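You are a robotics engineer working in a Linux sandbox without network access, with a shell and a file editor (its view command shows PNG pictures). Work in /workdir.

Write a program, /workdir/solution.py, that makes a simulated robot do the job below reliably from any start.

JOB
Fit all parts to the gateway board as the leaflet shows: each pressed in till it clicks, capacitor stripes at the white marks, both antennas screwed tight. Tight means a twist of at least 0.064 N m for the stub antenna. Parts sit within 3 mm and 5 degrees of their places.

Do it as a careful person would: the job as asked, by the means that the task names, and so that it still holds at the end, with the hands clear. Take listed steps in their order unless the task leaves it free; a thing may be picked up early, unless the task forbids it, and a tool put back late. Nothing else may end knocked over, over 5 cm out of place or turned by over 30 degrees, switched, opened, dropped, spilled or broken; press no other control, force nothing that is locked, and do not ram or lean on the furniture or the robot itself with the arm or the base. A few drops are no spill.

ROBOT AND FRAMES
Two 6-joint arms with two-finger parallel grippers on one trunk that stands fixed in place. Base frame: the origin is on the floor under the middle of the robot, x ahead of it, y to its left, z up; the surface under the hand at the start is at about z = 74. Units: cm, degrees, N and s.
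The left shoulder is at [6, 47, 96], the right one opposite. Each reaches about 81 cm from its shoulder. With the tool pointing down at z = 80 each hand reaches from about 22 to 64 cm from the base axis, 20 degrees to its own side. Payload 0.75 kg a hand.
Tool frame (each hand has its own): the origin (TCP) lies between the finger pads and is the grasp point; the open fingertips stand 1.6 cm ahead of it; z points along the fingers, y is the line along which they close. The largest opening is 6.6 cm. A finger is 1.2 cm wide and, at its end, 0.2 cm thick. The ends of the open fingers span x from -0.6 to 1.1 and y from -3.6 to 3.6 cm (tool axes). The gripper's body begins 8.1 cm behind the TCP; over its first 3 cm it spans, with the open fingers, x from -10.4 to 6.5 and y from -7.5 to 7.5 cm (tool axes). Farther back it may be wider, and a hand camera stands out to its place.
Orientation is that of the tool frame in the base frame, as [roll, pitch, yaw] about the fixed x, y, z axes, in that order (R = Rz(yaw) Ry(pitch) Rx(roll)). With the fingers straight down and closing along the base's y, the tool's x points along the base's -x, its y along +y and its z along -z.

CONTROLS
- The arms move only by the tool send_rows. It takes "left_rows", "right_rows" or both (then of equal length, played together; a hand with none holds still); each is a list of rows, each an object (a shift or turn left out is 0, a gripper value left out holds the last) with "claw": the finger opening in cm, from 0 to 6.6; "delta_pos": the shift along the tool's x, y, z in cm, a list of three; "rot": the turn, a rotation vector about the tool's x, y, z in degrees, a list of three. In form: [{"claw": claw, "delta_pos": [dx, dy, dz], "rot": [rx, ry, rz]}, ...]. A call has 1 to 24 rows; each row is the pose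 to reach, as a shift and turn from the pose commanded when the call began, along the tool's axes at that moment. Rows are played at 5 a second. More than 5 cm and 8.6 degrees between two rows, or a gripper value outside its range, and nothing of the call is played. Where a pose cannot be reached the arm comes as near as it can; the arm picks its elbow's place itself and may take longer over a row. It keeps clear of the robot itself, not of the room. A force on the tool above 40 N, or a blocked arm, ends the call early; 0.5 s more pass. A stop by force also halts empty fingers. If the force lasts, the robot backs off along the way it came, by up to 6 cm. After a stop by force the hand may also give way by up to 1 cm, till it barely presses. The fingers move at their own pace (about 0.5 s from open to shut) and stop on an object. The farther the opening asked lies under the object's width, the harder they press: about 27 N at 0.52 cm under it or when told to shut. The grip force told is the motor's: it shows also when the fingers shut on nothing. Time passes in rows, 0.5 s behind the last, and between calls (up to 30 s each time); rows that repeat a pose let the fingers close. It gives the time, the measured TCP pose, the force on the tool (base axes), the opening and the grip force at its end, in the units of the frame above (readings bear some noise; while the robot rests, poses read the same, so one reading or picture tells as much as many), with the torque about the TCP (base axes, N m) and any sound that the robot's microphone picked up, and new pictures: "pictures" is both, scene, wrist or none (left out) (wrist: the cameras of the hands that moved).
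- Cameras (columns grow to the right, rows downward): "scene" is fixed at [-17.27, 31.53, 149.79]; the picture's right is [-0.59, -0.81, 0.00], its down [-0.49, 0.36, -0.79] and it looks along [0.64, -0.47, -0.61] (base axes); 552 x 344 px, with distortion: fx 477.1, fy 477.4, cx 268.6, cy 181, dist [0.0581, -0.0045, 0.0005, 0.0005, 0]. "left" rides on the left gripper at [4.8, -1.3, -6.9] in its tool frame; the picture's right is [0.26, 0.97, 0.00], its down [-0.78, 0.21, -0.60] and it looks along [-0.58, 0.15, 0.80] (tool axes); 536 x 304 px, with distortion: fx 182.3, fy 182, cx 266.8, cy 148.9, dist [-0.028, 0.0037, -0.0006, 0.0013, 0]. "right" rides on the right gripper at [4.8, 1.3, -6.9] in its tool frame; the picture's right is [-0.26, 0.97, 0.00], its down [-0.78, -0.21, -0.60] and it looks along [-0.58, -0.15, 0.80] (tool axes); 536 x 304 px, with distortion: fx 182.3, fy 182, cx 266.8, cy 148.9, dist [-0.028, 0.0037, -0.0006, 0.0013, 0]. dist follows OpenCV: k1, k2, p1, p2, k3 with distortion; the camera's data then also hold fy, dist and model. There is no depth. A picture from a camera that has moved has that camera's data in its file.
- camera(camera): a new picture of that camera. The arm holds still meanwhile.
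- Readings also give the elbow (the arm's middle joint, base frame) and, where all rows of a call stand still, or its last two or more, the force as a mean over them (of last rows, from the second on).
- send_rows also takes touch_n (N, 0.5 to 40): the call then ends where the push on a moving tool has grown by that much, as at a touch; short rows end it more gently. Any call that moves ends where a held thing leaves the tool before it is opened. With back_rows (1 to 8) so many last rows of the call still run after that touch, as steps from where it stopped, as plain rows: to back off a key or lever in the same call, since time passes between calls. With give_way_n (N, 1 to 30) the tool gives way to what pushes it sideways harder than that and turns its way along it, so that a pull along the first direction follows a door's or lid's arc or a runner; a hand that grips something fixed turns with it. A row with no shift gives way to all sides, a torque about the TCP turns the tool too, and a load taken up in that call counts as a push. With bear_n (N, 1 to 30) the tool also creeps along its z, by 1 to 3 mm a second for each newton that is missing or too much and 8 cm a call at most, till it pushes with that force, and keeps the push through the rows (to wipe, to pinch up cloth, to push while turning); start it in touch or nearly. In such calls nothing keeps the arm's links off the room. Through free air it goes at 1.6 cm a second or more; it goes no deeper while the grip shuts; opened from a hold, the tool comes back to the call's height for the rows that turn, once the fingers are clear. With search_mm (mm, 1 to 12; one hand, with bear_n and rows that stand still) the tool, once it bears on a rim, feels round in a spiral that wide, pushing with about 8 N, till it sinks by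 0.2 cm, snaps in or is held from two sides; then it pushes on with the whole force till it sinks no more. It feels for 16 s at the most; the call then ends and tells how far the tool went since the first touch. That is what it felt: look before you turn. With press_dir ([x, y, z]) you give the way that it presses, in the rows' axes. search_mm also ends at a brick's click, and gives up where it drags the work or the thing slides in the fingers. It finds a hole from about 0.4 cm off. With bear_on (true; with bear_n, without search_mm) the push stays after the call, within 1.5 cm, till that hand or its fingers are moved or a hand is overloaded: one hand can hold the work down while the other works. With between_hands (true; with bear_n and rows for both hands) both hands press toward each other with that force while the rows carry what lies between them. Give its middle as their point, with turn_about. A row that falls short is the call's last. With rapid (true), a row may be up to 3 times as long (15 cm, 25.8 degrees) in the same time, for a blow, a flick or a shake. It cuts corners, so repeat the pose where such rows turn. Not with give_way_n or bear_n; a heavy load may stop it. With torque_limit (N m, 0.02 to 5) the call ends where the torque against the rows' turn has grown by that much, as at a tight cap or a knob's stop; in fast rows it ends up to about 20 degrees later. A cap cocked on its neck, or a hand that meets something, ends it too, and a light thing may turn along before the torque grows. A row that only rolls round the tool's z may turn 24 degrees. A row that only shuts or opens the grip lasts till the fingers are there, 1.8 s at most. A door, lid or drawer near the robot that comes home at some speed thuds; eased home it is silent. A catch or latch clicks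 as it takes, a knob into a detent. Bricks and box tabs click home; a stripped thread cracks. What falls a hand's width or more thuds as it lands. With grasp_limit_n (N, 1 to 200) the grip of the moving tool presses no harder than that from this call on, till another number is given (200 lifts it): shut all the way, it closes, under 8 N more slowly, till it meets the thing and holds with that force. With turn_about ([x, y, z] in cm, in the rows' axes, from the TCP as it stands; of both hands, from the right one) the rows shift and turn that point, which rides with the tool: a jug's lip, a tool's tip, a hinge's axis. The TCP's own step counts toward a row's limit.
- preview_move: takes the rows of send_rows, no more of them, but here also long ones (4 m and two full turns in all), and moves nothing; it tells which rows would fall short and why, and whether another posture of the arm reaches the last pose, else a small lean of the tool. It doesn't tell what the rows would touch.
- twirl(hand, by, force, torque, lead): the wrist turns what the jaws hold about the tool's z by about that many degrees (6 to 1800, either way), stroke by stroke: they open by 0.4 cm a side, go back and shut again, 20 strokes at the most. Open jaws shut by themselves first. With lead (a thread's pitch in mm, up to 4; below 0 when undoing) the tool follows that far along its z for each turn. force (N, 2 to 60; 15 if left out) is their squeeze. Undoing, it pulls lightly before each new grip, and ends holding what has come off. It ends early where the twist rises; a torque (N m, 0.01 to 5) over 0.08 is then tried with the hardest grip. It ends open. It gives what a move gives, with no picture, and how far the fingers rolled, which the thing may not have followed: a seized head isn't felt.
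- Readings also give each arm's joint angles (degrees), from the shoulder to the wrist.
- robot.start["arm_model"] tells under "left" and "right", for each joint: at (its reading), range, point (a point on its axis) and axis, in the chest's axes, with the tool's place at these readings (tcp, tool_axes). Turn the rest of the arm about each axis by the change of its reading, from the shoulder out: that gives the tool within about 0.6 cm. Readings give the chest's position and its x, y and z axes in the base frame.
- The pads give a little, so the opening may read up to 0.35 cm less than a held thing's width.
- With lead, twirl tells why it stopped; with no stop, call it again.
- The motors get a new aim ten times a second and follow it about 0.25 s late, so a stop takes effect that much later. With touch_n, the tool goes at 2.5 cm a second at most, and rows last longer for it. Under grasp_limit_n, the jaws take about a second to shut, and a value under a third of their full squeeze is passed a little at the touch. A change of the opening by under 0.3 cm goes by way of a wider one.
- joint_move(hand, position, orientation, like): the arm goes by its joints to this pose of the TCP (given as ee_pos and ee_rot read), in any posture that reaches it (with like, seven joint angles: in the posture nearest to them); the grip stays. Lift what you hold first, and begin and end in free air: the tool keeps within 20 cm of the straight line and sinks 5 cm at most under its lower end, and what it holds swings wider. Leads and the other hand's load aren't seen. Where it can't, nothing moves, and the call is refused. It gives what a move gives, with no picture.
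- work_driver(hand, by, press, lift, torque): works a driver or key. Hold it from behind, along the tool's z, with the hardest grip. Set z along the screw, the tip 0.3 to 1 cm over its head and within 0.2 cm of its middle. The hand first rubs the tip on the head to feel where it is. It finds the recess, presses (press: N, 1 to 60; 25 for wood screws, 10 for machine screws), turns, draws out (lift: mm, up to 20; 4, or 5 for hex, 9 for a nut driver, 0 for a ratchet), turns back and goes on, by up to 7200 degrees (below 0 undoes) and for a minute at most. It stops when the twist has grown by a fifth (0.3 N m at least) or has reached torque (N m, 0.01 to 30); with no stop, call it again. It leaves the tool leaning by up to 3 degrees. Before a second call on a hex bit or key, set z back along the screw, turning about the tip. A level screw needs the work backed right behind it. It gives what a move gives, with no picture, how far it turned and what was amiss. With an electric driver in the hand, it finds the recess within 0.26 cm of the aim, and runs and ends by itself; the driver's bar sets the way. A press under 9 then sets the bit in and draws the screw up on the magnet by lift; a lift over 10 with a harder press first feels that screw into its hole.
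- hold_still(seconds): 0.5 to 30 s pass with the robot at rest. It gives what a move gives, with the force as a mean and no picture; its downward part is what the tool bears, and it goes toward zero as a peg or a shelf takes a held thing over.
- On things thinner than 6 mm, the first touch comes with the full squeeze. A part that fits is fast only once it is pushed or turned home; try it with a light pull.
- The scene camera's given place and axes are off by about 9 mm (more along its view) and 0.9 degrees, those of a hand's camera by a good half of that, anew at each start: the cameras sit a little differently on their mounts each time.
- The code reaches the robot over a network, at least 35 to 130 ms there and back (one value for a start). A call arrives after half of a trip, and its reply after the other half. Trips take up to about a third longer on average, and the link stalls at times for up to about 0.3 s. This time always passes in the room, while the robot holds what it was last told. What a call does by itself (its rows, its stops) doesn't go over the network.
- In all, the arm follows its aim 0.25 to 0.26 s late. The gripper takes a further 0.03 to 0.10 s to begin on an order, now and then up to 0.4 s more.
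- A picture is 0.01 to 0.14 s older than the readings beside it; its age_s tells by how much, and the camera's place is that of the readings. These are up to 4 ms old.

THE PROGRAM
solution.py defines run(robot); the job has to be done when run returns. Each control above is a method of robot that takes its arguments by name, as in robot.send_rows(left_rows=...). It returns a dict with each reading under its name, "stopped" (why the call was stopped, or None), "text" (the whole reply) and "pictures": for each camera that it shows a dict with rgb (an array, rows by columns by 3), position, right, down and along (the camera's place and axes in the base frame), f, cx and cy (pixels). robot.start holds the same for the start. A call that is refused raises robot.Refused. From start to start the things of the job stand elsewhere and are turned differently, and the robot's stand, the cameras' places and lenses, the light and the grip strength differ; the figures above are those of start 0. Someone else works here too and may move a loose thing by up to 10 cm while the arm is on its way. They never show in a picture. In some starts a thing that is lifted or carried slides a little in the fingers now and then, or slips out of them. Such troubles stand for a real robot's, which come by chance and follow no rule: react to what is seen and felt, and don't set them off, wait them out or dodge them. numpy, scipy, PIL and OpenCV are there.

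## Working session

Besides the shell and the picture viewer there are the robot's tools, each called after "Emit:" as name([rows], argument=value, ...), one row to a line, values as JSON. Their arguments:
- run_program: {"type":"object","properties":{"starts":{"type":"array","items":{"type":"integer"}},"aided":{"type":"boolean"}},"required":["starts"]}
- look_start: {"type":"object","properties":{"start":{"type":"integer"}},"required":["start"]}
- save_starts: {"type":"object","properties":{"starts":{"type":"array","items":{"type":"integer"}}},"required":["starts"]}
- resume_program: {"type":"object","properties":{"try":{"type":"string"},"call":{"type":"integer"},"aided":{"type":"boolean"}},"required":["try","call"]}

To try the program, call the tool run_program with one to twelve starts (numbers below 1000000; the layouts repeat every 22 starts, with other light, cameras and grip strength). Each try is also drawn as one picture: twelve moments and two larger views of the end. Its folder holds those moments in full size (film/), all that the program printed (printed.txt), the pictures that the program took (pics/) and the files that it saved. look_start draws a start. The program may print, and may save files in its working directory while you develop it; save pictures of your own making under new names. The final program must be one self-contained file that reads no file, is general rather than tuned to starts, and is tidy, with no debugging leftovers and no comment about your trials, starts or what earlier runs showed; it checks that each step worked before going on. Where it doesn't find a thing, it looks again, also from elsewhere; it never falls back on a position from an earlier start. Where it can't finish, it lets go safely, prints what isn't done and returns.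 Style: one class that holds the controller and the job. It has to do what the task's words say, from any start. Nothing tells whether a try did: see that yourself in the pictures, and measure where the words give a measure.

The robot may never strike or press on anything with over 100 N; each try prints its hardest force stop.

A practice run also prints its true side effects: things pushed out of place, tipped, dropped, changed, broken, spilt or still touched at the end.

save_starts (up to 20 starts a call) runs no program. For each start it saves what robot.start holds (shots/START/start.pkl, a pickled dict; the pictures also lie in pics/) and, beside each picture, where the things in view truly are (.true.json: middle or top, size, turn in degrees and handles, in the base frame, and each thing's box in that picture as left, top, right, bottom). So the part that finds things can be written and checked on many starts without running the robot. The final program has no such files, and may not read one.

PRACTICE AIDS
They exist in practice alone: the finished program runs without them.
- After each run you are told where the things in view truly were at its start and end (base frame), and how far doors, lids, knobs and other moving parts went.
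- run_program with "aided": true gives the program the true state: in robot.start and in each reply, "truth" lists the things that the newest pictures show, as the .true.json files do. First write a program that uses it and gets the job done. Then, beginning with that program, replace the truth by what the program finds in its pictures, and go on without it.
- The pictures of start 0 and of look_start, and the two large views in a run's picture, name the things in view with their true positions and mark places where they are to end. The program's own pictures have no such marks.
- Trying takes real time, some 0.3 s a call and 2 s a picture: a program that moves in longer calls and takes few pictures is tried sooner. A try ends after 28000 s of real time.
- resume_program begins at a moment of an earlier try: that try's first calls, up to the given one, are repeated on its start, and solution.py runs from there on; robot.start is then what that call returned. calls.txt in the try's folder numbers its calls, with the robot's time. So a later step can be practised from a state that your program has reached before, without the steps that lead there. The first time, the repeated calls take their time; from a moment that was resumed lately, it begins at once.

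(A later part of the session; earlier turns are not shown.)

```bash
cd /workdir; cat src/m_motion.py src/n_calibrate.py
```

```text
# ---------------------------------------------------------------- the controller and the job

class GatewayAssembler:
    """Drives both arms, keeps a calibrated picture of the bench and fits the parts one by one."""

    def __init__(self, robot):
        self.robot = robot
        self.rng = np.random.default_rng(0)
        self.arms = {hand: Record(command=None, in_step=False, claw=OPEN, offsets=np.zeros(6), base=np.eye(4),
                                  mount=MOUNT[hand], mount_fits=[], board_fits=[], lag_data=[], lag=LAG_PRIOR.copy(),
                                  trim=np.zeros(6), masks={}, held=None, mat_colours=[], grip_middles=[0, 0])
                     for hand in HANDS}
        self.station = self.board = self.leaflet = None
        self.parts, self.sounds, self.vacated, self.setbacks = [], [], [], []
        self.calibration = np.zeros(36)
        self.take(robot.start)
        for arm in self.arms.values():
            arm.command = arm.reading

    # ------------------------------------------------------------ readings and motion

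    def take(self, reply):
        """Notes the readings of a reply."""
        self.reply = reply
        lines = " ".join(line for line in reply.get("text", "").splitlines() if line.startswith("heard"))
        self.heard = re.findall("snap|pop", lines)
        self.sounds += self.heard
        for hand, arm in self.arms.items():
            axes = Rotation.from_euler("xyz", reply[hand + "_ee_rot"], degrees=True).as_matrix()
            arm.reading = pose(reply[hand + "_ee_pos"], axes)
            coarse = np.delete(reply[hand + "_joint angles"], 2) * JOINT_SIGN[hand] - JOINT_ZERO
            exact = joints_near(hand, arm.reading, coarse)
            arm.q = exact if np.abs(exact - coarse).max() < 1.5 else coarse
            arm.width = reply[hand + "_grip_width"]
            arm.force = np.array(reply.get(hand + "_mean force") or reply[hand + "_wrist_force"], float)
        return reply

    def moved(self, hand, reply, command):
        """Notes the outcome of a move; one that was stopped or that lost the held part is trouble."""
        arm = self.arms[hand]
        self.take(reply)
        arm.command = command
        if reply["stopped"]:
            arm.trim = np.zeros(6)
            arm.command, arm.in_step = forward(hand, self.aim_for(hand, arm.q, 0)), False
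        if arm.held and arm.width < max(arm.held.gripped - 0.45, arm.held.gripped / 2):
            self.place_of(arm.held)
            self.forget(arm.held)
            arm.held = None
            raise Trouble("the %s hand lost its part" % hand)
        if "pop" in self.heard and not arm.held:
            self.note_pop(hand)
        if reply["stopped"]:
            raise Trouble("the %s arm was stopped: %s" % (hand, reply["stopped"]))

    def tool_at(self, hand, q):
        arm = self.arms[hand]
        return arm.base @ forward(hand, q + arm.offsets)

    def tool(self, hand):
        """Where the tool truly is."""
        return self.tool_at(hand, self.arms[hand].q)

    def joints_for(self, hand, tool, like):
        """The joint readings at which the tool truly has this pose."""
        arm = self.arms[hand]
        return joints_near(hand, inverse(arm.base) @ tool, like + arm.offsets) - arm.offsets

    def aim_for(self, hand, q, travel):
        """The joint command that comes to rest at q after this travel, against weight and friction."""
        arm = self.arms[hand]
        return q + arm.trim - (arm.lag * lag_terms(q, np.clip(np.ones(6) * travel / 0.15, -1, 1))).sum(1)

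    def learn_lag(self, hand, aim, travel):
        """Refits the model of how far each joint trails its command."""
        arm = self.arms[hand]
        arm.lag_data = arm.lag_data[-80:] + [(lag_terms(arm.q, np.sign(travel)), arm.q - aim, np.abs(travel) > 1)]
        terms, lags, moved = (np.array(column) for column in zip(*arm.lag_data))
        for j in range(6):
            use = moved[:, j] & (np.abs(lags[:, j] - terms[:, j] @ LAG_PRIOR[j]) < 1.5)
            a, b = terms[use, j], lags[use, j]
            arm.lag[j] = np.linalg.solve(a.T @ a + 2 * np.eye(4), a.T @ b + 2 * LAG_PRIOR[j])

    def send(self, hand, commands, claw=None, look=False):
        """Plays commanded poses as rows, with more between where the steps are long; with look, gives the view at the end."""
        arm = self.arms[hand]
        if claw is not None:
            arm.claw = float(np.clip(claw, 0, OPEN))
        poses = [arm.command]
        for command in commands:
            start, step = poses[-1], difference(command, poses[-1])
            count = int(max(np.linalg.norm(step[:3]) / 4.8, np.linalg.norm(step[3:]) / 8.4)) + 1
            poses += [nudged(start, step * i / count) for i in range(1, count)] + [command]
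        batches = np.array_split(poses[1:], (len(poses) + 22) // 24)
        for batch in batches:
            rows = [{"claw": arm.claw, "delta_pos": step[:3, 3].tolist(), "rot": turn_vector(step[:3, :3]).tolist()}
                    for step in inverse(arm.command) @ batch]
            pictures = "wrist" if look and batch is batches[-1] else "none"
            self.moved(hand, self.robot.send_rows(**{hand + "_rows": rows}, pictures=pictures), batch[-1])
        return self.view_of(hand) if look else None

    def follow(self, hand, path, free=True, force=None, **options):
        """Moves through joint readings and eases into the last; what it misses that by in free air trims later commands."""
        arm = self.arms[hand]
        last = path[-1] - [arm.q, *path][-2]
        size = np.abs(last * JOINT_LEVERS).max()
        path = [*path[:-1], *(path[-1] - last * left / size for left in (1.4, 0.3) if size > 1.6 * left), path[-1]]
        length = np.linalg.norm(np.diff([arm.q, *path], axis=0) * JOINT_LEVERS, axis=1).sum()
        arm.trim = arm.trim * np.exp(-length / 4)
        aims, travel = [], np.zeros(6)
        for before, q in zip([arm.q, *path], path):
            travel = np.where(travel * (q - before) > 0, travel, 0) + q - before
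            aims.append(self.aim_for(hand, q, travel) + (self.wind_up(hand, q, *force) if force else 0))
        view = self.send(hand, forward(hand, np.array(aims)), **options)
        if free and arm.in_step and length > 2:
            self.learn_lag(hand, aims[-1], travel)
        if free:
            arm.trim = np.clip(arm.trim + (0.4 if length > 2 else 0.7) * (path[-1] - arm.q), -0.6, 0.6)
        return view

    def straight_path(self, hand, q, goal, stride):
        """Joint readings along a straight line from q to a true pose, or None if the arm cannot follow it."""
        start = self.tool_at(hand, q)
        step = difference(goal, start)
        count = int(np.ceil(max(np.linalg.norm(step[:3]) / stride, np.linalg.norm(step[3:]) / 5.5, 0.01)))
        path = [q]
        for i in range(1, count + 1):
            path.append(self.joints_for(hand, nudged(start, step * i / count), path[-1]))
        path = np.array(path)
        if np.isnan(path).any() or np.abs(np.diff(path, axis=0)).max() > 20 or joint_room(path[1:]).min() < -5:
            return None
        return path[1:]

    def slopes(self, hand, q, inner):
        """How a frame that rides on the tool shifts and turns for a degree of each joint."""
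        return difference(self.tool_at(hand, q + 0.01 * np.eye(6)) @ inner, self.tool_at(hand, q) @ inner).T * 100

    def small_change(self, hand, goal, inner, level=False):
        """The joint changes that take a frame on the tool to a goal; the wrist stands in for large joints that would barely move."""
        arm = self.arms[hand]
        change = self.joints_for(hand, goal @ inverse(inner), arm.q) - arm.q
        if np.isnan(change).any():
            raise Trouble("the %s hand cannot reach its goal" % hand)
        still = np.abs(change) < np.array([0.25, 0.1, 0.3, 0, 0, 0]) * (1 + 4 * level)
        slopes = self.slopes(hand, arm.q, inner) * np.array([1, 1, 0.05 if level else 0.4, 0.02, 0.02, 0.02])[:, None]
        change[~still] += np.linalg.lstsq(slopes[:, ~still], slopes[:, still] @ change[still], rcond=None)[0]
        return np.where(still, 0, change)

    def creep(self, hand, goal, inner, level=False, **options):
        """A short, exact move of a frame that rides on the tool."""
        change = self.small_change(hand, goal, inner, level)
        count = int(np.linalg.norm((goal - self.tool(hand) @ inner)[:3, 3]) / 0.8) + 1
        return self.follow(hand, self.arms[hand].q + np.outer(np.arange(1, count + 1) / count, change), **options)

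    def line_up(self, hand, goal, inner, tolerance, way=EZ, **options):
        """Brings a frame that rides on the tool onto the line that runs this way through its goal, at the height that it has."""
        for attempt in range(4):
            error = (goal - self.tool(hand) @ inner)[:3, 3]
            drop = way * error[2] / way[2]
            if np.linalg.norm(error - drop) < tolerance * (1 + attempt / 3):
                break
            self.creep(hand, shifted(goal, -drop), inner, level=np.linalg.norm(error - drop) < 0.35, **options)

    def dip(self, hand, inner, height, **options):
        """Takes a frame on the tool up or down to a height by the shoulder alone, whose arc is known exactly."""
        q, rise = self.arms[hand].q, height - (self.tool(hand) @ inner)[2, 3]
        return self.follow(hand, [q + np.eye(6)[1] * rise / self.slopes(hand, q, inner)[2, 1]], **options)

    def hop(self, hand, inner, height):
        """Lifts a frame on the tool off what it touches, to at least this height."""
        for more in (0.1, 0.2, 0.35, 0.5):
            if (self.tool(hand) @ inner)[2, 3] < height:
                self.dip(hand, inner, height + more, free=False)

    def touch_down(self, hand, goal, inner, beyond):
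        """Lowers a frame on the tool through its goal and that much farther."""
        self.line_up(hand, goal, inner, 0.035, self.slopes(hand, self.arms[hand].q, inner)[:3, 1])
        self.dip(hand, inner, goal[2, 3] - beyond, free=False)

    def wind_up(self, hand, q, inner, force):
        """By how much each joint's command must lead for a frame on the tool to push with this force."""
        return np.degrees(np.degrees(force @ self.slopes(hand, q, inner)[:3]) / 100 / JOINT_STIFFNESS)

    def bear(self, hand, inner, force, shifts=((0, 0, 0),)):
        """Presses with a frame that rides on the tool, while the wrist shifts it sideways from where it is."""
        arm = self.arms[hand]
        slopes, push = self.slopes(hand, arm.q, inner), self.wind_up(hand, arm.q, inner, force)
        sideways = np.linalg.pinv(slopes[:, 3:] * np.array([1, 1, 0.05, 0.02, 0.02, 0.05])[:, None])[:, :3]
        path = arm.q + np.c_[np.zeros((len(shifts), 3)), np.array(shifts) @ sideways.T]
        steps = np.diff(path, axis=0, prepend=[arm.q])
        aims = np.array([self.aim_for(hand, q, np.r_[push[:3], step[3:]]) for q, step in zip(path, steps)]) + push
        self.send(hand, forward(hand, np.r_[[(joints_near(hand, arm.command, arm.q) + aims[0]) / 2], aims]))

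    def swing(self, hand, q):
        """Goes by the joints to these joint readings."""
        arm = self.arms[hand]
        travel, arm.trim = q - arm.q, np.zeros(6)
        aim = self.aim_for(hand, q, travel)
        command = forward(hand, aim)
        angles = Rotation.from_matrix(command[:3, :3]).as_euler("xyz", degrees=True)
        like = np.insert((aim + JOINT_ZERO) * JOINT_SIGN[hand], 2, 0.0)
        self.moved(hand, self.robot.joint_move(hand=hand, position=command[:3, 3].tolist(), orientation=angles.tolist(),
                                               like=like.tolist()), command)
        arm.in_step = True
        self.learn_lag(hand, aim, travel)

    def obstacles(self, without=None):
        """Everything that the hands must keep clear of."""
        things = [placed(PLINTH, np.eye(4)), placed(LEAFLET, self.leaflet)]
        things += [placed(body, self.station) for body in CARRIER + TRAYS + POCKETS + WALLS]
        things += [placed(body, self.board) for body in FIXTURES]
        return things + [placed(body, part.place) for part in self.parts if part is not without and part.state != "held"
                         for body in part.kind.bulk]

    def hand_points(self, hand, width=None):
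        """Points on a hand and on what it holds, and the room that each should keep."""
        arm = self.arms[hand]
        points, margins = hand_skin(arm.mount, arm.width if width is None else width)
        load = apply(arm.held.in_hand, skin(arm.held.kind.hull, 0.8)) if arm.held else np.zeros((0, 3))
        return np.r_[points, load], np.r_[margins, np.zeros(len(load))]

    def posture(self, hand, tools):
        """The joint readings best suited for true tool poses, and the room that they leave the joints."""
        arm = self.arms[hand]
        both = postures(hand, inverse(arm.base) @ tools) - arm.offsets
        room = joint_room(both)
        merit = np.where(room < 0, -999, np.minimum(room, 15) - 0.1 * np.abs(np.nan_to_num(both[..., 3])))
        best = merit.argmax(-1)[..., None]
        return np.take_along_axis(both, best[..., None], -2)[..., 0, :], np.take_along_axis(room, best, -1)[..., 0]

    def rise(self, hand, q, height, stride=3.0):
        """Joint readings on the way up from q until the tool is at this height: straight, or by the shoulder."""
        tool = self.tool_at(hand, q)
        climb = height - tool[2, 3]
        if climb < 0.05:
            return np.array([q])
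        path = self.straight_path(hand, q, shifted(tool, climb * way_in(tool) / way_in(tool)[2]), stride)
        if path is None:
            lever = np.linalg.norm((tool[:3, 3] - SHOULDER[hand])[:2])
            path = q - np.outer(np.linspace(0, np.degrees(climb / lever), int(climb / 3) + 2)[1:], np.eye(6)[1])
        return np.r_[[q], path]

    def find_way(self, hand, q):
        """Joint readings up from the present ones, across, and down to q, as low and direct as the obstacles allow."""
        arm = self.arms[hand]
        points, obstacles = self.hand_points(hand), self.obstacles()
        best = (0.3, None)
        for tuck, height in itertools.product((0, 0.5, 1), (0, 8, 11, 14, 17, 20, 24, 28, 34)):
            up, down = (self.rise(hand, end, TABLE_HEIGHT + height) for end in (arm.q, q))
            corners = [up[-1], *(end[-1] + tuck * TUCKING * (PARKED - end[-1]) for end in (up, down) if tuck), down[-1]]
            across = np.concatenate([np.linspace(a, b, int(np.abs(b - a).max() / 3) + 2) for a, b in zip(corners, corners[1:])])
            tools = self.tool_at(hand, across)
            wanted = np.minimum(1 + np.minimum(*(np.abs(across - across[i]).max(1) for i in (0, -1))) / 8, 2.5)
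            if clearance(tools[::4], *points, obstacles, 1.0).min() > best[0]:
                room = (clearance(tools, *points, obstacles, 2.5) / wanted).min()
                best = max(best, (room, (up[1:], corners, down[-2::-1])), key=lambda way: way[0])
                if room >= 1:
                    break
        if best[1] is None:
            raise Trouble("no free way for the %s hand" % hand)
        return best[1]

    def travel(self, hand, q, onward=(), **options):
        """Goes to joint readings, and then on along a path; after a stop, a move by the joints first settles the command."""
        path, corners, down = (list(piece) for piece in self.find_way(hand, q))
        if not self.arms[hand].in_step:
            self.follow(hand, path or corners[:1])
            path = []
            with contextlib.suppress(self.robot.Refused):
                self.swing(hand, corners[0])
        for a, b in zip(corners, corners[1:]):
            steps = np.abs(difference(*(forward(hand, np.linspace(a, b, 21))[s] for s in (np.s_[1:], np.s_[:-1]))))
            count = 20 * max(np.linalg.norm(steps[:, :3], axis=1).max() / 4.2, np.linalg.norm(steps[:, 3:], axis=1).max() / 7.8)
            path += list(np.linspace(a, b, int(count) + 2)[1:])
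        return self.follow(hand, path + down + list(onward), **options)

    def park(self, hand):
        """Takes an arm out of the other one's way."""
        if np.abs(self.arms[hand].q - PARKED).max() > 3:
            self.travel(hand, PARKED)

    def use(self, hand):
        self.park(HANDS[hand == "left"])

    def rest(self, hand, claw=None, **options):
        """Leaves the arm at ease where it is; the fingers may get another opening."""
        return self.send(hand, [forward(hand, self.aim_for(hand, self.arms[hand].q, 0))], claw, **options)

    # ------------------------------------------------------------ pictures and calibration

    def view_of(self, hand):
        """The hand camera's picture in the last reply."""
        arm, picture = self.arms[hand], self.reply["pictures"][hand]
        view = Record(hand=hand, rgb=picture["rgb"].astype(np.float32), lens=lens_of(picture), q=arm.q.copy(),
                      width=arm.width)
        self.place_view(view)
        return view

    def place_view(self, view):
        """Gives a view its camera pose and finger mask by the present calibration."""
        arm = self.arms[view.hand]
        view.tool = self.tool_at(view.hand, view.q)
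        view.camera = view.tool @ arm.mount
        key = (round(view.width, 1), len(arm.mount_fits))
        if key not in arm.masks:
            arm.masks[key] = finger_distance(view.lens, view.rgb.shape, arm.mount, key[0])
        view.finger_distance = arm.masks[key]
        view.gains = (MAT_COLOUR / np.median(arm.mat_colours or [MAT_COLOUR], 0)).astype(np.float32)
        view.scenery = scenery_of(view, self.station, self.leaflet)
        bench = view.rgb[::4, ::4][(view.scenery[::4, ::4] == 0) & (view.finger_distance[::4, ::4] > 5)]
        mat = bench[(bench[:, 2] > 1.15 * bench[:, 0]) & (bench[:, 1] > 1.05 * bench[:, 0])]
        if len(mat) > 500:
            arm.mat_colours.append(np.median(mat, 0) / np.median(mat[:, 1]))

    def viewpoint(self, hands, target, distances, dislike, ignore=None):
        """The hand and joint readings that best show a point; dislike rates sight lines and joint readings."""
        options = []
        for hand in hands:
            arm = self.arms[hand]
            for rank, distance in enumerate(distances):
                tools = pose(target - ATTITUDES @ (arm.mount[:3, 3] + distance * SIGHT[hand]), ATTITUDES)
                q, room = self.posture(hand, tools)
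                tools, q, room = tools[room > 0], q[room > 0], room[room > 0]
                cost = (dislike(tools[:, :3, :3] @ SIGHT[hand], q) + 8 * rank + 0.04 * np.abs(q - arm.q).sum(1)
                        + np.maximum(8 - room, 0))
                options += zip(cost, [hand] * len(q), q, tools)
        options.sort(key=lambda option: option[0])
        obstacles = self.obstacles()
        screens = [(o.body, o.place) for o in self.obstacles(ignore) if np.linalg.norm(
            np.clip(target, o.low, o.high) - target) < 8]
        for _, hand, q, tool in options[:250]:
            eye = (tool @ self.arms[hand].mount)[:3, 3]
            if (clearance(tool[None], *self.hand_points(hand, OPEN), obstacles, 1.2)[0] >= 1.2
                    and nearest_entry(screens, eye, (target - eye)[None])[0] > 0.97):
                return hand, q
        raise Trouble("no hand can look there")

    def look_from(self, hand, q):
        self.use(hand)
        view = self.travel(hand, q, look=self.arms[hand].claw == OPEN)
        return view or self.rest(hand, OPEN, look=True)

    def scene_view(self):
        picture = self.robot.camera(camera="scene")["pictures"]["scene"]
        axes = np.c_[picture["right"], picture["down"], picture["along"]]
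        return Record(rgb=picture["rgb"].astype(np.float32), lens=lens_of(picture),
                      camera=pose(picture["position"], axes))

    def locate_station(self):
        """Finds the board, its trays and the leaflet roughly, with the arms out of the way."""
        for hand in HANDS:
            self.swing(hand, PARKED)
        view = self.scene_view()
        self.station, value = max((find_station(view, self.rng) for _ in range(2)), key=lambda found: found[1])
        self.board = self.station
        if value < 0.55:
            raise Trouble("the board is not in sight")
        mat = apply(inverse(view.camera) @ self.station, grid((-12, 13), range(-44, 45, 4), TABLE_LEVEL))
        view.rgb *= balance(np.median(sample(view.rgb, project(view.lens, mat)), 0))
        self.leaflet = max((find_leaflet(view, self.station, self.rng) for _ in range(2)), key=lambda f: f[1])[0]

    def calibrate_arm(self, hand, targets):
        """Looks at the station in many postures of the wrist, and fits the arm's model to what it sees."""
        arm = self.arms[hand]
        tried = [np.full(6, 999.0)]

        def dislike(sights, q):
            apart = np.linalg.norm((q[:, None] - tried) * [1, 1, 1, 1, 1, 0.4], axis=2).min(1)
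            return np.maximum(slant(sights) - (40 if arm.board_fits else 20), 0) - 0.5 * np.minimum(apart, 80)

        for target in targets:
            known = len(arm.board_fits)
            distances = (17, 21, 25, 30, 36) if known > 1 else (26, 31, 36)
            _, q = self.viewpoint([hand], apply(self.station, target), distances, dislike)
            tried.append(q)
            view = self.look_from(hand, q)
            if len(arm.mount_fits) < 2:
                self.learn_mount(view)
            spread = (2, 2, 1, 3, 3, 4) if known == 0 else (1, 1, 0.7, 2, 2, 2.5) if known < 3 else (0.3,) * 3 + (0.7,) * 3
            self.learn_board(view, spread)
        if len(arm.board_fits) < 3 or not arm.mount_fits:
            raise Trouble("the %s arm could not be calibrated" % hand)

    def sweep(self, spots, distance):
        """Takes pictures from this distance until all these spots of the bench have been seen."""
        views = []
        spots = spots[np.argsort(spots[:, 1] + 0.3 * spots[:, 0])]
        while len(spots):
            near = np.linalg.norm((spots - spots[0]) * [1, 0.6, 1], axis=1) < 0.55 * distance
            spin = self.rng.uniform(0, 6, 2)

            def dislike(sights, q):
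                return 0.6 * np.abs(slant(sights) - 20) + sights[:, :2] @ spin

            try:
                view = self.look_from(*self.viewpoint(HANDS, spots[near].mean(0), distance + np.array([0, 4, 8]), dislike))
            except (Trouble, self.robot.Refused):
                spots = spots[~near]
                continue
            views.append(view)
            rays = spots - view.camera[:3, 3]
            covered = shows(view, spots, 14) & (slant(unit(rays)) < 52) & (np.linalg.norm(rays, axis=1) < 1.5 * distance)
            spots = spots[~covered] if covered[near].any() else spots[~near]
        return views

    def bench_spots(self):
        """A grid over the part of the bench where loose things can lie."""
        local = grid(np.arange(-30, 25, 3), np.arange(-57, 58, 3), TABLE_LEVEL + 1)
        spots = apply(self.station, local[(np.abs(local[:, :2]) > (8, 13)).any(1)])
        behind = apply(inverse(self.leaflet), spots)
        return spots[(spots[:, 0] > 21) & ((behind[:, 0] < -1) | (np.abs(behind[:, 1]) > 23))]

    def learn_mount(self, view):
        """Uses the fingers' outlines in a picture for the calibration."""
        arm = self.arms[view.hand]
        fit = measure_mount(view, MOUNT[view.hand], self.rng)
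        if fit:
            arm.mount_fits.append(Record(camera=fit.camera, weight=weight_root(fit.information, (0.1,) * 3 + (0.2,) * 3)))
            self.calibrate()
        return fit

    def learn_board(self, view, spread):
        """Uses the board's print in a picture for the calibration; tells whether it was recognised."""
        self.place_view(view)
        back = inverse(self.station)
        fit = measure_board(view, back @ view.camera, spread, self.board_blockers(), self.rng)
        if fit.found < 50 or fit.found < 0.6 * fit.tried:
            return False
        self.arms[view.hand].board_fits.append(
            Record(q=view.q, camera=fit.camera, weight=weight_root(fit.information, (0.03,) * 3 + (0.08,) * 3)))
        self.calibrate()
        self.place_view(view)
        return True

    def board_blockers(self):
        back = inverse(self.board)
        near = [(part.kind.hull, back @ self.place_of(part)) for part in self.parts]
        return [(body, np.eye(4)) for body in FIXTURES] + [b for b in near if (np.abs(b[1][:2, 3]) < (14, 20)).all()]

    def calibrate(self):
        """Fits the station's place and each arm's joint offsets, base and camera mount to all measurements."""
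        def unpack(x):
            station = nudged(self.station, np.insert(x[..., :3], [2, 2, 2], 0, axis=-1))
            return station, {hand: (p[..., :6], base_pose(hand, p[..., 6:12]), nudged(MOUNT[hand], p[..., 12:]))
                             for hand, p in zip(HANDS, (x[..., 3:21], x[..., 21:]))}

        def errors(x):
            station, arms = unpack(x)
            parts = [x[:, :3] / 30, x[:, 3:] / np.tile(CALIBRATION_SPREAD, 2)]
            for hand, (offsets, base, mount) in arms.items():
                parts += [difference(mount, fit.camera) @ fit.weight.T for fit in self.arms[hand].mount_fits]
                parts += [difference(inverse(station) @ base @ forward(hand, fit.q + offsets) @ mount, fit.camera)
                          @ fit.weight.T for fit in self.arms[hand].board_fits]
            return np.hstack(parts)

        x, self.misfit = least_errors(errors, np.r_[np.zeros(3), self.calibration], 5)
        station, arms = unpack(x)
        self.leaflet = station @ inverse(self.station) @ self.leaflet
        self.station, self.board, self.calibration = station, station, x[3:]
        for hand, arm in self.arms.items():
            arm.offsets, arm.base, arm.mount = arms[hand]
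```

```bash
cd /workdir; cat src/o_find.py src/p_plan.py src/r_screw.py
```

```text
    # ------------------------------------------------------------ finding the parts

    def place_of(self, part):
        """A part's pose; one in a hand goes with that hand."""
        for hand, arm in self.arms.items():
            if arm.held is part:
                part.place = self.tool(hand) @ part.in_hand
        return part.place

    def site_at(self, point, others):
        """What a part near this point can rest on."""
        def near(things, reach):
            return [thing for thing in things if (thing.normals @ point + thing.heights).max() < reach]

        ground = near([placed(body, self.station) for body in TRAYS + CARRIER], 3.5)
        under = [body.high[2] for body in ground if np.isfinite(entry(body.body, apply(inverse(body.place), point + 9 * EZ), -EZ))]
        props = [placed(body, self.station) for body in POCKETS] + [placed(LEAFLET, self.leaflet)]
        props += [placed(part.kind.hull, part.place) for part in others]
        local = np.abs(apply(inverse(self.station), point)[:2] - (1.5, 0))
        mid_tray = local[0] < 6 and 21 < local[1] < 42
        return Record(floor=max(under, default=TABLE_HEIGHT), ground=ground,
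                      may_lean=bool(near(props, 2.8) or (ground and not mid_tray)))

    def patches_at(self, views, point, others, radius=4.2):
        """The pieces round a point of the views that show it best."""
        views = sorted((view for view in views if shows(view, point, 2)),
                       key=lambda view: np.linalg.norm(view.camera[:3, 3] - point) - 12 * shows(view, point, 16))
        patches = [patch_of(view, point, radius, others, [(CARRIER[0], self.station)]) for view in views[:4]]
        return [patch for patch in patches if patch]

    def others(self, part):
        return [other for other in self.parts if other is not part]

    def forget(self, part):
        """Notes that a part has left its place, near which it is to be sought."""
        self.parts = self.others(part)
        self.vacated.append(middle_of(part.kind, part.place) * (1, 1, 0) + (TABLE_HEIGHT + 1) * EZ)

    def is_gone(self, part, views):
        """Whether one of these views shows that a part is not where it was."""
        patches = self.patches_at(views, middle_of(part.kind, part.place), self.others(part), 3.2)
        return any(most > part.kind.area / 2 and score < -0.15 * most
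                   for score, most in (fine_score(part.kind, part.place, [patch]) for patch in patches))

    def perceive(self, views):
        """Brings the list of loose parts in line with these views; gives the parts that are new."""
        for part in [part for part in self.parts if part.state == "loose"]:
            if self.is_gone(part, views):
                self.forget(part)
        found, tried = [], []
        for _ in range(3):
            blobs = sorted((blob for view in views for blob in blobs_in(view, self.parts)), key=lambda b: -b.worth)
            count = len(found)
            for blob in blobs:
                pixel = project(blob.view.lens, apply(inverse(blob.view.camera), blob.point)).astype(int)
                if covered_by(blob.view, found[count:], 0.5)[pixel[1], pixel[0]] or any(
                        blob.colours == old.colours and np.linalg.norm(blob.point - old.point) < 1.2 for old in tried):
                    continue
                tried.append(blob)
                part = self.part_at(blob, views)
                if part:
                    self.parts.append(part)
                    found.append(part)
            if len(found) == count:
                break
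        return found

    def part_at(self, blob, views):
        """The loose part that a blob shows, if any."""
        done = [part.kind for part in self.parts if part.state != "loose"]
        kinds = [kind for kind in MODELS if kind.colour in blob.colours and blob.area < 6 * kind.area
                 and sum(other is kind for other in done) < len(kind.sockets)]
        patches = self.patches_at(views, blob.point, self.parts)
        if not kinds or not patches:
            return None
        fit = recognise(kinds, blob, self.site_at(blob.point, self.parts), patches, self.rng)
        close = sum(patch.scale > 9 for patch in patches)
        corners = apply(inverse(self.station) @ fit.place, fit.kind.hull.vertices)
        unsupported = corners[:, 2].min() > TRAY_LEVEL + 1.2 or (np.abs(corners[:, :2].mean(0)) < (9.2, 14.7)).all()
        if unsupported or fit.score < (0.3 if close else 0.05) * fit.most or fit.most < 0.4 * fit.kind.area:
            return None
        return Record(kind=fit.kind, place=fit.place, flat=fit.flat, match=fit.score / fit.most, state="loose",
                      examined=close > 1)

    def examine(self, part):
        """Looks at a part closely from two sides, and from more till its telling faces have been seen; gives what it finds there."""
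        middle, views, hands, found = middle_of(part.kind, part.place), [], HANDS, []

        def dislike(sights, q):
            if not views:
                return 0.5 * np.abs(slant(sights) - 30) + 8 * sights @ unit(sum(unseen, 0.01 * EZ))
            if len(views) > 1:
                return np.maximum(slant(sights) - 55, 0) + 60 * sights @ unseen[0]
            apart = np.degrees(np.arccos(np.clip(sights @ unit(middle - views[0].camera[:3, 3]), -1, 1)))
            return np.maximum(slant(sights) - 45, 0) - np.minimum(apart, 50)

        while part and len(views) < 4:
            unseen = [face for face in telling_faces(part.kind, part.place)
                      if all(unit(view.camera[:3, 3] - middle) @ face < 0.3 for view in views)]
            if len(views) > 1 and not unseen:
                break
            hand, q = self.viewpoint(hands, middle, (12.5, 14, 16, 19), dislike, part)
            if len(views) > 1 and unit((self.tool_at(hand, q) @ self.arms[hand].mount)[:3, 3] - middle) @ unseen[0] < 0.3:
                break
            views, hands = views + [self.look_from(hand, q)], [hand]
            if len(views) == 1 and self.is_gone(part, views):
                return self.perceive(views)
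            if len(views) > 1:
                self.parts = [other for other in self.others(part) if all(other is not new for new in found) and (
                    other.state != "loose" or other.examined or np.linalg.norm(middle_of(other.kind, other.place) - middle) > 5)]
                found = self.perceive(views)
                part = next((new for new in found if np.linalg.norm(middle_of(new.kind, new.place) - middle) < 1.5), None)
        return found

    # ------------------------------------------------------------ planning

    def seat_of(self, kind, socket):
        return self.board @ pose(kind.seat + (*SOCKETS[socket][0], 0))

    def staging_places(self, part, rests):
        """Poses in which a part could be laid down on free mat, to be taken up anew."""
        spots = grid(np.arange(25, 46, 1.5), np.arange(-62, 46, 1.5), TABLE_HEIGHT + 0.3)
        room = np.min([(spots @ o.normals.T + o.heights).max(1) for o in self.obstacles(part)], 0)
        crowded = 6 * np.maximum(6 - room, 0) + 999 * (room < 3.2)
        chosen = {np.argmin(np.linalg.norm(spots[:, :2] - wish, axis=1) + crowded) for wish in ((30, 0), (35, -30), (36, 25))}
        spins = pose(rotation=about(EZ, np.arange(0, 360, 20)))
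        return np.concatenate([pose(spots[i] - 0.3 * EZ) @ spins @ rest for rest in rests for i in chosen])

    def reach_room(self, hand, tools):
        """The room that true tool poses leave the joints, in degrees; beyond reach it falls with the distance."""
        wrists = apply(inverse(self.arms[hand].base), tools[:, :3, 3] - HAND_LENGTH * tools[:, :3, 2])
        beyond = np.linalg.norm(wrists - SHOULDER[hand], axis=1) - UPPER_ARM - FOREARM
        return np.where(beyond > 0, -15 - 5 * beyond, self.posture(hand, tools)[1])

    def awkwardness(self, hand, tools):
        """How ill true tool poses suit an arm for fine work; infinite where it cannot do it."""
        q, room = self.posture(hand, tools)
        room = np.minimum(room, self.posture(hand, shifted(tools, 3 * EZ))[1])
        reach = np.linalg.norm((tools[:, :3, 3] - SHOULDER[hand])[:, :2], axis=1)
        cants = np.degrees(np.arcsin(np.abs(tools[:, 2, 1]).clip(0, 1)))
        cost = ((slant(tools[:, :3, 2]) / 32) ** 2 + (cants / 14) ** 2 + np.maximum(12 - room, 0) ** 2 / 20
                + np.maximum(reach - 50, 0) / 8 + np.maximum(25 - np.abs(q[:, 4]), 0) / 5)
        return np.where(room > 2, cost, np.inf)

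    def plan(self, part, sockets):
        """The first carry on the best route of a part into one of these sockets, or with none to a free spot."""
        kind, grasps, obstacles = part.kind, grasps_of(part.kind), self.obstacles(part)
        seats = [(socket, self.seat_of(kind, socket) @ pose(rotation=spin)) for socket in sockets for spin in kind.symmetry[:4]]
        places = np.array([part.place] + [seat for _, seat in seats] + list(self.staging_places(part, kind.rests)))
        seated = (np.arange(len(places)) > 0) & (np.arange(len(places)) <= len(seats))
        goals = seated if sockets else np.arange(len(places)) > 0
        usual = pose([grasp.places[grasp.cost.argmin()] for grasp in grasps], [grasp.axes for grasp in grasps])
        ups = places[:, 2, :3]
        leans = np.degrees(np.arccos(np.clip(-ups @ usual[:, :3, 2].T, -1, 1)))
        cants = np.degrees(np.arcsin(np.abs(ups @ usual[:, :3, 1].T).clip(0, 1)))
        able = np.nonzero((leans < 58) & (cants < np.where(np.arange(len(places)) == 0, 50, 35)[:, None]))
        tools = places[able[0]] @ usual[able[1]]
        costs = np.full((2, *leans.shape), np.inf, np.float32)
        for i, hand in enumerate(HANDS):
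            costs[i][able] = self.awkwardness(hand, tools) * (1 + 0.5 * seated[able[0]])
        costs[:, 1 + len(seats):] += TOPPLE_TOLL * (len(kind.bulk) == 2 and kind.name != "heat sink") * (ups[1 + len(seats):, 2:] > 0.9)
        if kind.name == "capacitor":
            top_in_sight = unit((usual @ MOUNT["right"])[:, :3, 3] - kind.height * EZ)[:, 2] > 0.55
            costs[:, seated[:, None] & ~top_in_sight] = np.inf
        for setback in self.setbacks_at(part):
            if setback.hand:
                costs[HANDS.index(setback.hand), 0, angle_of((part.place @ usual)[:, :3, :3] @ setback.axes.T) < 25] += 4
        costs[:, 0] += (0 if part.flat else 1) * leans[0] / 20
        known = {}

        def snugness(p, g):
            if (p, g) not in known:
                own = [placed(body, places[p]) for body in kind.bulk[1:]]
                known[p, g] = tip_costs(grasps[g], places[p], obstacles + own, 0.12 if seated[p] else 0.02)
            return known[p, g]

        checked = {}
        for _ in range(600):
            route = cheapest_route(costs, goals, REGRASP_TOLL)
            if route is None:
                break
            fresh = [carry for carry in route if carry not in checked]
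            if not fresh:
                carry = checked[route[0]]
                carry.socket = seats[route[0][3] - 1][0] if seated[route[0][3]] else None
                carry.more = len(route) - 1
                return carry
            for h, g, a, b in fresh:
                grasp, hand = grasps[g], HANDS[h]
                rating = grasp.cost + snugness(a, g) + snugness(b, g)
                hold = pose(grasp.places[rating.argmin()], grasp.axes)
                openings = [self.free_opening(hand, places[p] @ hold, grasp.width, obstacles) if np.isfinite(rating.min())
                            else grasp.width if np.isfinite(snugness(p, g).min()) else None for p in (a, b)]
                for p, opening in zip((a, b), openings):
                    if opening is None:
                        costs[h, p, g] = np.inf
                if None not in openings:
                    costs[h, b if a == 0 and not seated[b] else a, g] += rating.min() + 2 * (openings[0] < grasp.width + 1)
                    checked[h, g, a, b] = Record(hand=hand, hold=hold, width=grasp.width, opening=openings[0],
                                                 release=openings[1], goal=places[b], rough=False)
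        return None

    def free_opening(self, hand, tool, width, obstacles):
        """The opening with which a hand can come down to this pose and close without touching anything, or None."""
        tools = shifted(tool, np.outer([0, 1.5], way_in(tool)))

        def free(opening):
            return clearance(tools, *hand_skin(self.arms[hand].mount, opening), obstacles, 0.5).min() > -0.01

        if self.posture(hand, tools)[1].min() > 1 and free(width):
            return next(filter(free, np.minimum(width + np.array([1.4, 0.9, 0.5]), OPEN)), None)
        return None

    def plan_snatch(self, part):
        """A rough grasp, askew if need be, for a part that lies where no proper one is possible."""
        kind, obstacles = part.kind, self.obstacles(part)
        points, margins = hand_skin(np.eye(4), 0)
        finger = np.arange(len(FINGER_SKIN))

        def holds(hand, start, steps):
            axes = turn(steps[:, :3]) @ start
            spans = kind.hull.vertices @ axes[:, :, 1].T
            tips = kind.bulk[0].vertices.mean(0) + (axes[:, :, ::2] @ steps[:, 3:, None])[..., 0]
            tips += axes[:, :, 1] * ((spans.min(0) + spans.max(0)) / 2 - (tips * axes[:, :, 1]).sum(1))[:, None]
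            hold, opening = pose(tips, axes) @ pose(-FINGERTIP), np.ptp(spans, axis=0) + 0.8
            tools = part.place @ hold
            room = clearance(tools, *(rows[2 * len(finger):] for rows in hand_skin(self.arms[hand].mount, 0)), obstacles, 0.3)
            for side in (1, -1):
                room = np.minimum(room, clearance(tools @ pose(np.outer(side * opening / 2, EY)), points[finger] * (1, side, 1),
                                                  margins[finger], obstacles, 0.3))
            flaws = (np.maximum(-room, 0) + np.maximum(opening - OPEN, 0) + np.maximum(4 - self.reach_room(hand, tools), 0) / 10)
            cost = askew_cost(kind, hold) + (np.abs(tools[:, 2, 1]) / 0.3) ** 2 + 3 * (0.3 - room) + 60 * flaws
            for setback in self.setbacks_at(part):
                cost += 4 * (setback.hand == hand and angle_of(tools[:, :3, :3] @ setback.axes.T) < 20)
            return cost, hold, opening, flaws

        options = []
        for hand in HANDS:
            starts = part.place[:3, :3].T @ ATTITUDES
            starts = starts[self.posture(hand, pose(middle_of(kind, part.place), ATTITUDES) @ pose(-FINGERTIP))[1] > 0]
            if len(starts):
                for start in starts[np.argsort(holds(hand, starts, np.tile([0, 0, 0, 0, 0.2], (len(starts), 1)))[0])[:6]]:
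                    step = best_of(lambda steps: -holds(hand, start, steps)[0], (8, 8, 8, 0.4, 0.4), 8, 80, self.rng)[0]
                    cost, hold, opening, flaws = (value[0] for value in holds(hand, start, step[None]))
                    if flaws < 0.08 and cost < 30:
                        options.append(Record(cost=cost, hand=hand, hold=hold, opening=min(opening, OPEN), rough=True,
                                              width=np.ptp(kind.bulk[0].vertices, axis=0)[np.abs(hold[:3, 1]).argmax()]))
        return min(options, key=lambda option: option.cost, default=None)

    # ------------------------------------------------------------ screwing an antenna on

    def plan_strokes(self, part):
        """The hand, the hold and the range of angles for the longest easy strokes on an antenna: on its nut if there is room."""
        obstacles, angles, options = self.obstacles(part), np.arange(360, -360, -STROKE_STEP), []
        for hand, lean, (height, width) in itertools.product(HANDS, (0, 15, -15, 24, -24, 32, -32, 40, -40), ANTENNA_GRIPS):
            axes = about(EY, lean) @ DOWN
            hold = pose(height * EZ - axes @ STROKE_GRIP, axes)
            tools = pose(part.place[:3, 3], about(EZ, angles)) @ hold
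            q, costs = self.posture(hand, tools)[0], self.awkwardness(hand, tools)
            good = np.isfinite(costs) & (np.abs(np.diff(q, axis=0, append=q[-1:])).max(1) < 20)
            for opening, room in ((1.6, 0), (STROKE_OPENING, 0.3)):
                good &= clearance(tools, *hand_skin(self.arms[hand].mount, opening), obstacles, 0.5) > room
            for first, count in itertools.product(range(45), range(5, 24, 2)):
                if good[first:first + count].all():
                    mine = costs[first:first + count]
                    options.append(Record(cost=30 / (count - 1) ** 0.5 + mine.mean() + mine.max() / 2 + height, hand=hand,
                                          hold=hold, width=width, angles=angles[first:first + count]))
        if not options:
            raise Trouble("no hand can turn the antenna")
        return min(options, key=lambda option: option.cost)

    def stroke_path(self, strokes, axis):
        """The joint readings along a stroke that tightens."""
        return self.posture(strokes.hand, pose(axis, about(EZ, strokes.angles)) @ strokes.hold)[0]

    def stroke(self, strokes, axis, usual=None):
        """Turns the antenna under a light push and goes back open; gives the twists read, and whether they rose well over the
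        usual ones. Without these, the fingers stay open, which shows the twist of the arm's own friction."""
        hand, arm, foot = strokes.hand, self.arms[strokes.hand], inverse(strokes.hold)
        path, twists, stiff = self.stroke_path(strokes, axis), [], False
        start = self.tool_at(hand, path[0]) @ foot
        self.creep(hand, start, foot)
        self.line_up(hand, start, foot, 0.1)
        if usual is not None:
            self.rest(hand, 0)
            if abs(arm.width - strokes.width) > 0.3:
                raise Trouble("the antenna is not between the fingers")
        for end in range(3, len(path) + 1, 2):
            self.follow(hand, path[end - 2:end], False, force=usual is not None and (foot, -3 * EZ))
            twists.append(self.reply[hand + "_ft_torque"][2])
            if arm.width < 0.6:
                raise Trouble("the fingers slid off the antenna")
            stiff = usual is not None and (twists - usual[:len(twists)])[-3:].sum() > min(3, len(usual)) * TIGHT_TWIST
            if stiff:
                break
        self.rest(hand, STROKE_OPENING)
        self.follow(hand, self.stroke_path(strokes, axis + 0.2 * EZ)[end - 2::-1])
        return twists, stiff

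    def tighten(self, part):
        """Screws down an antenna that stands on its jack, till it is stiff in two strokes running."""
        strokes = self.plan_strokes(part)
        hand, stiff_before = strokes.hand, False
        self.use(hand)
        self.rest(hand, STROKE_OPENING)
        view = self.go_over(hand, self.tool_at(hand, self.stroke_path(strokes, part.place[:3, 3])[0]), 1.5)
        shift = self.board_shift(view)
        axis = (shift @ part.place)[:3, 3]
        easy, last_turn = [self.stroke(strokes, axis)[0]], part.turns + 5
        while not part.fast and part.turns < last_turn:
            twists, stiff = self.stroke(strokes, axis, np.median(easy, 0))
            part.turns += len(twists) * 2 * STROKE_STEP / 360
            part.fast, stiff_before = stiff and stiff_before and part.turns > THREAD_TURNS, stiff
            easy += [] if stiff or part.turns > THREAD_TURNS else [twists]
        self.lift(hand, 6.5)
```

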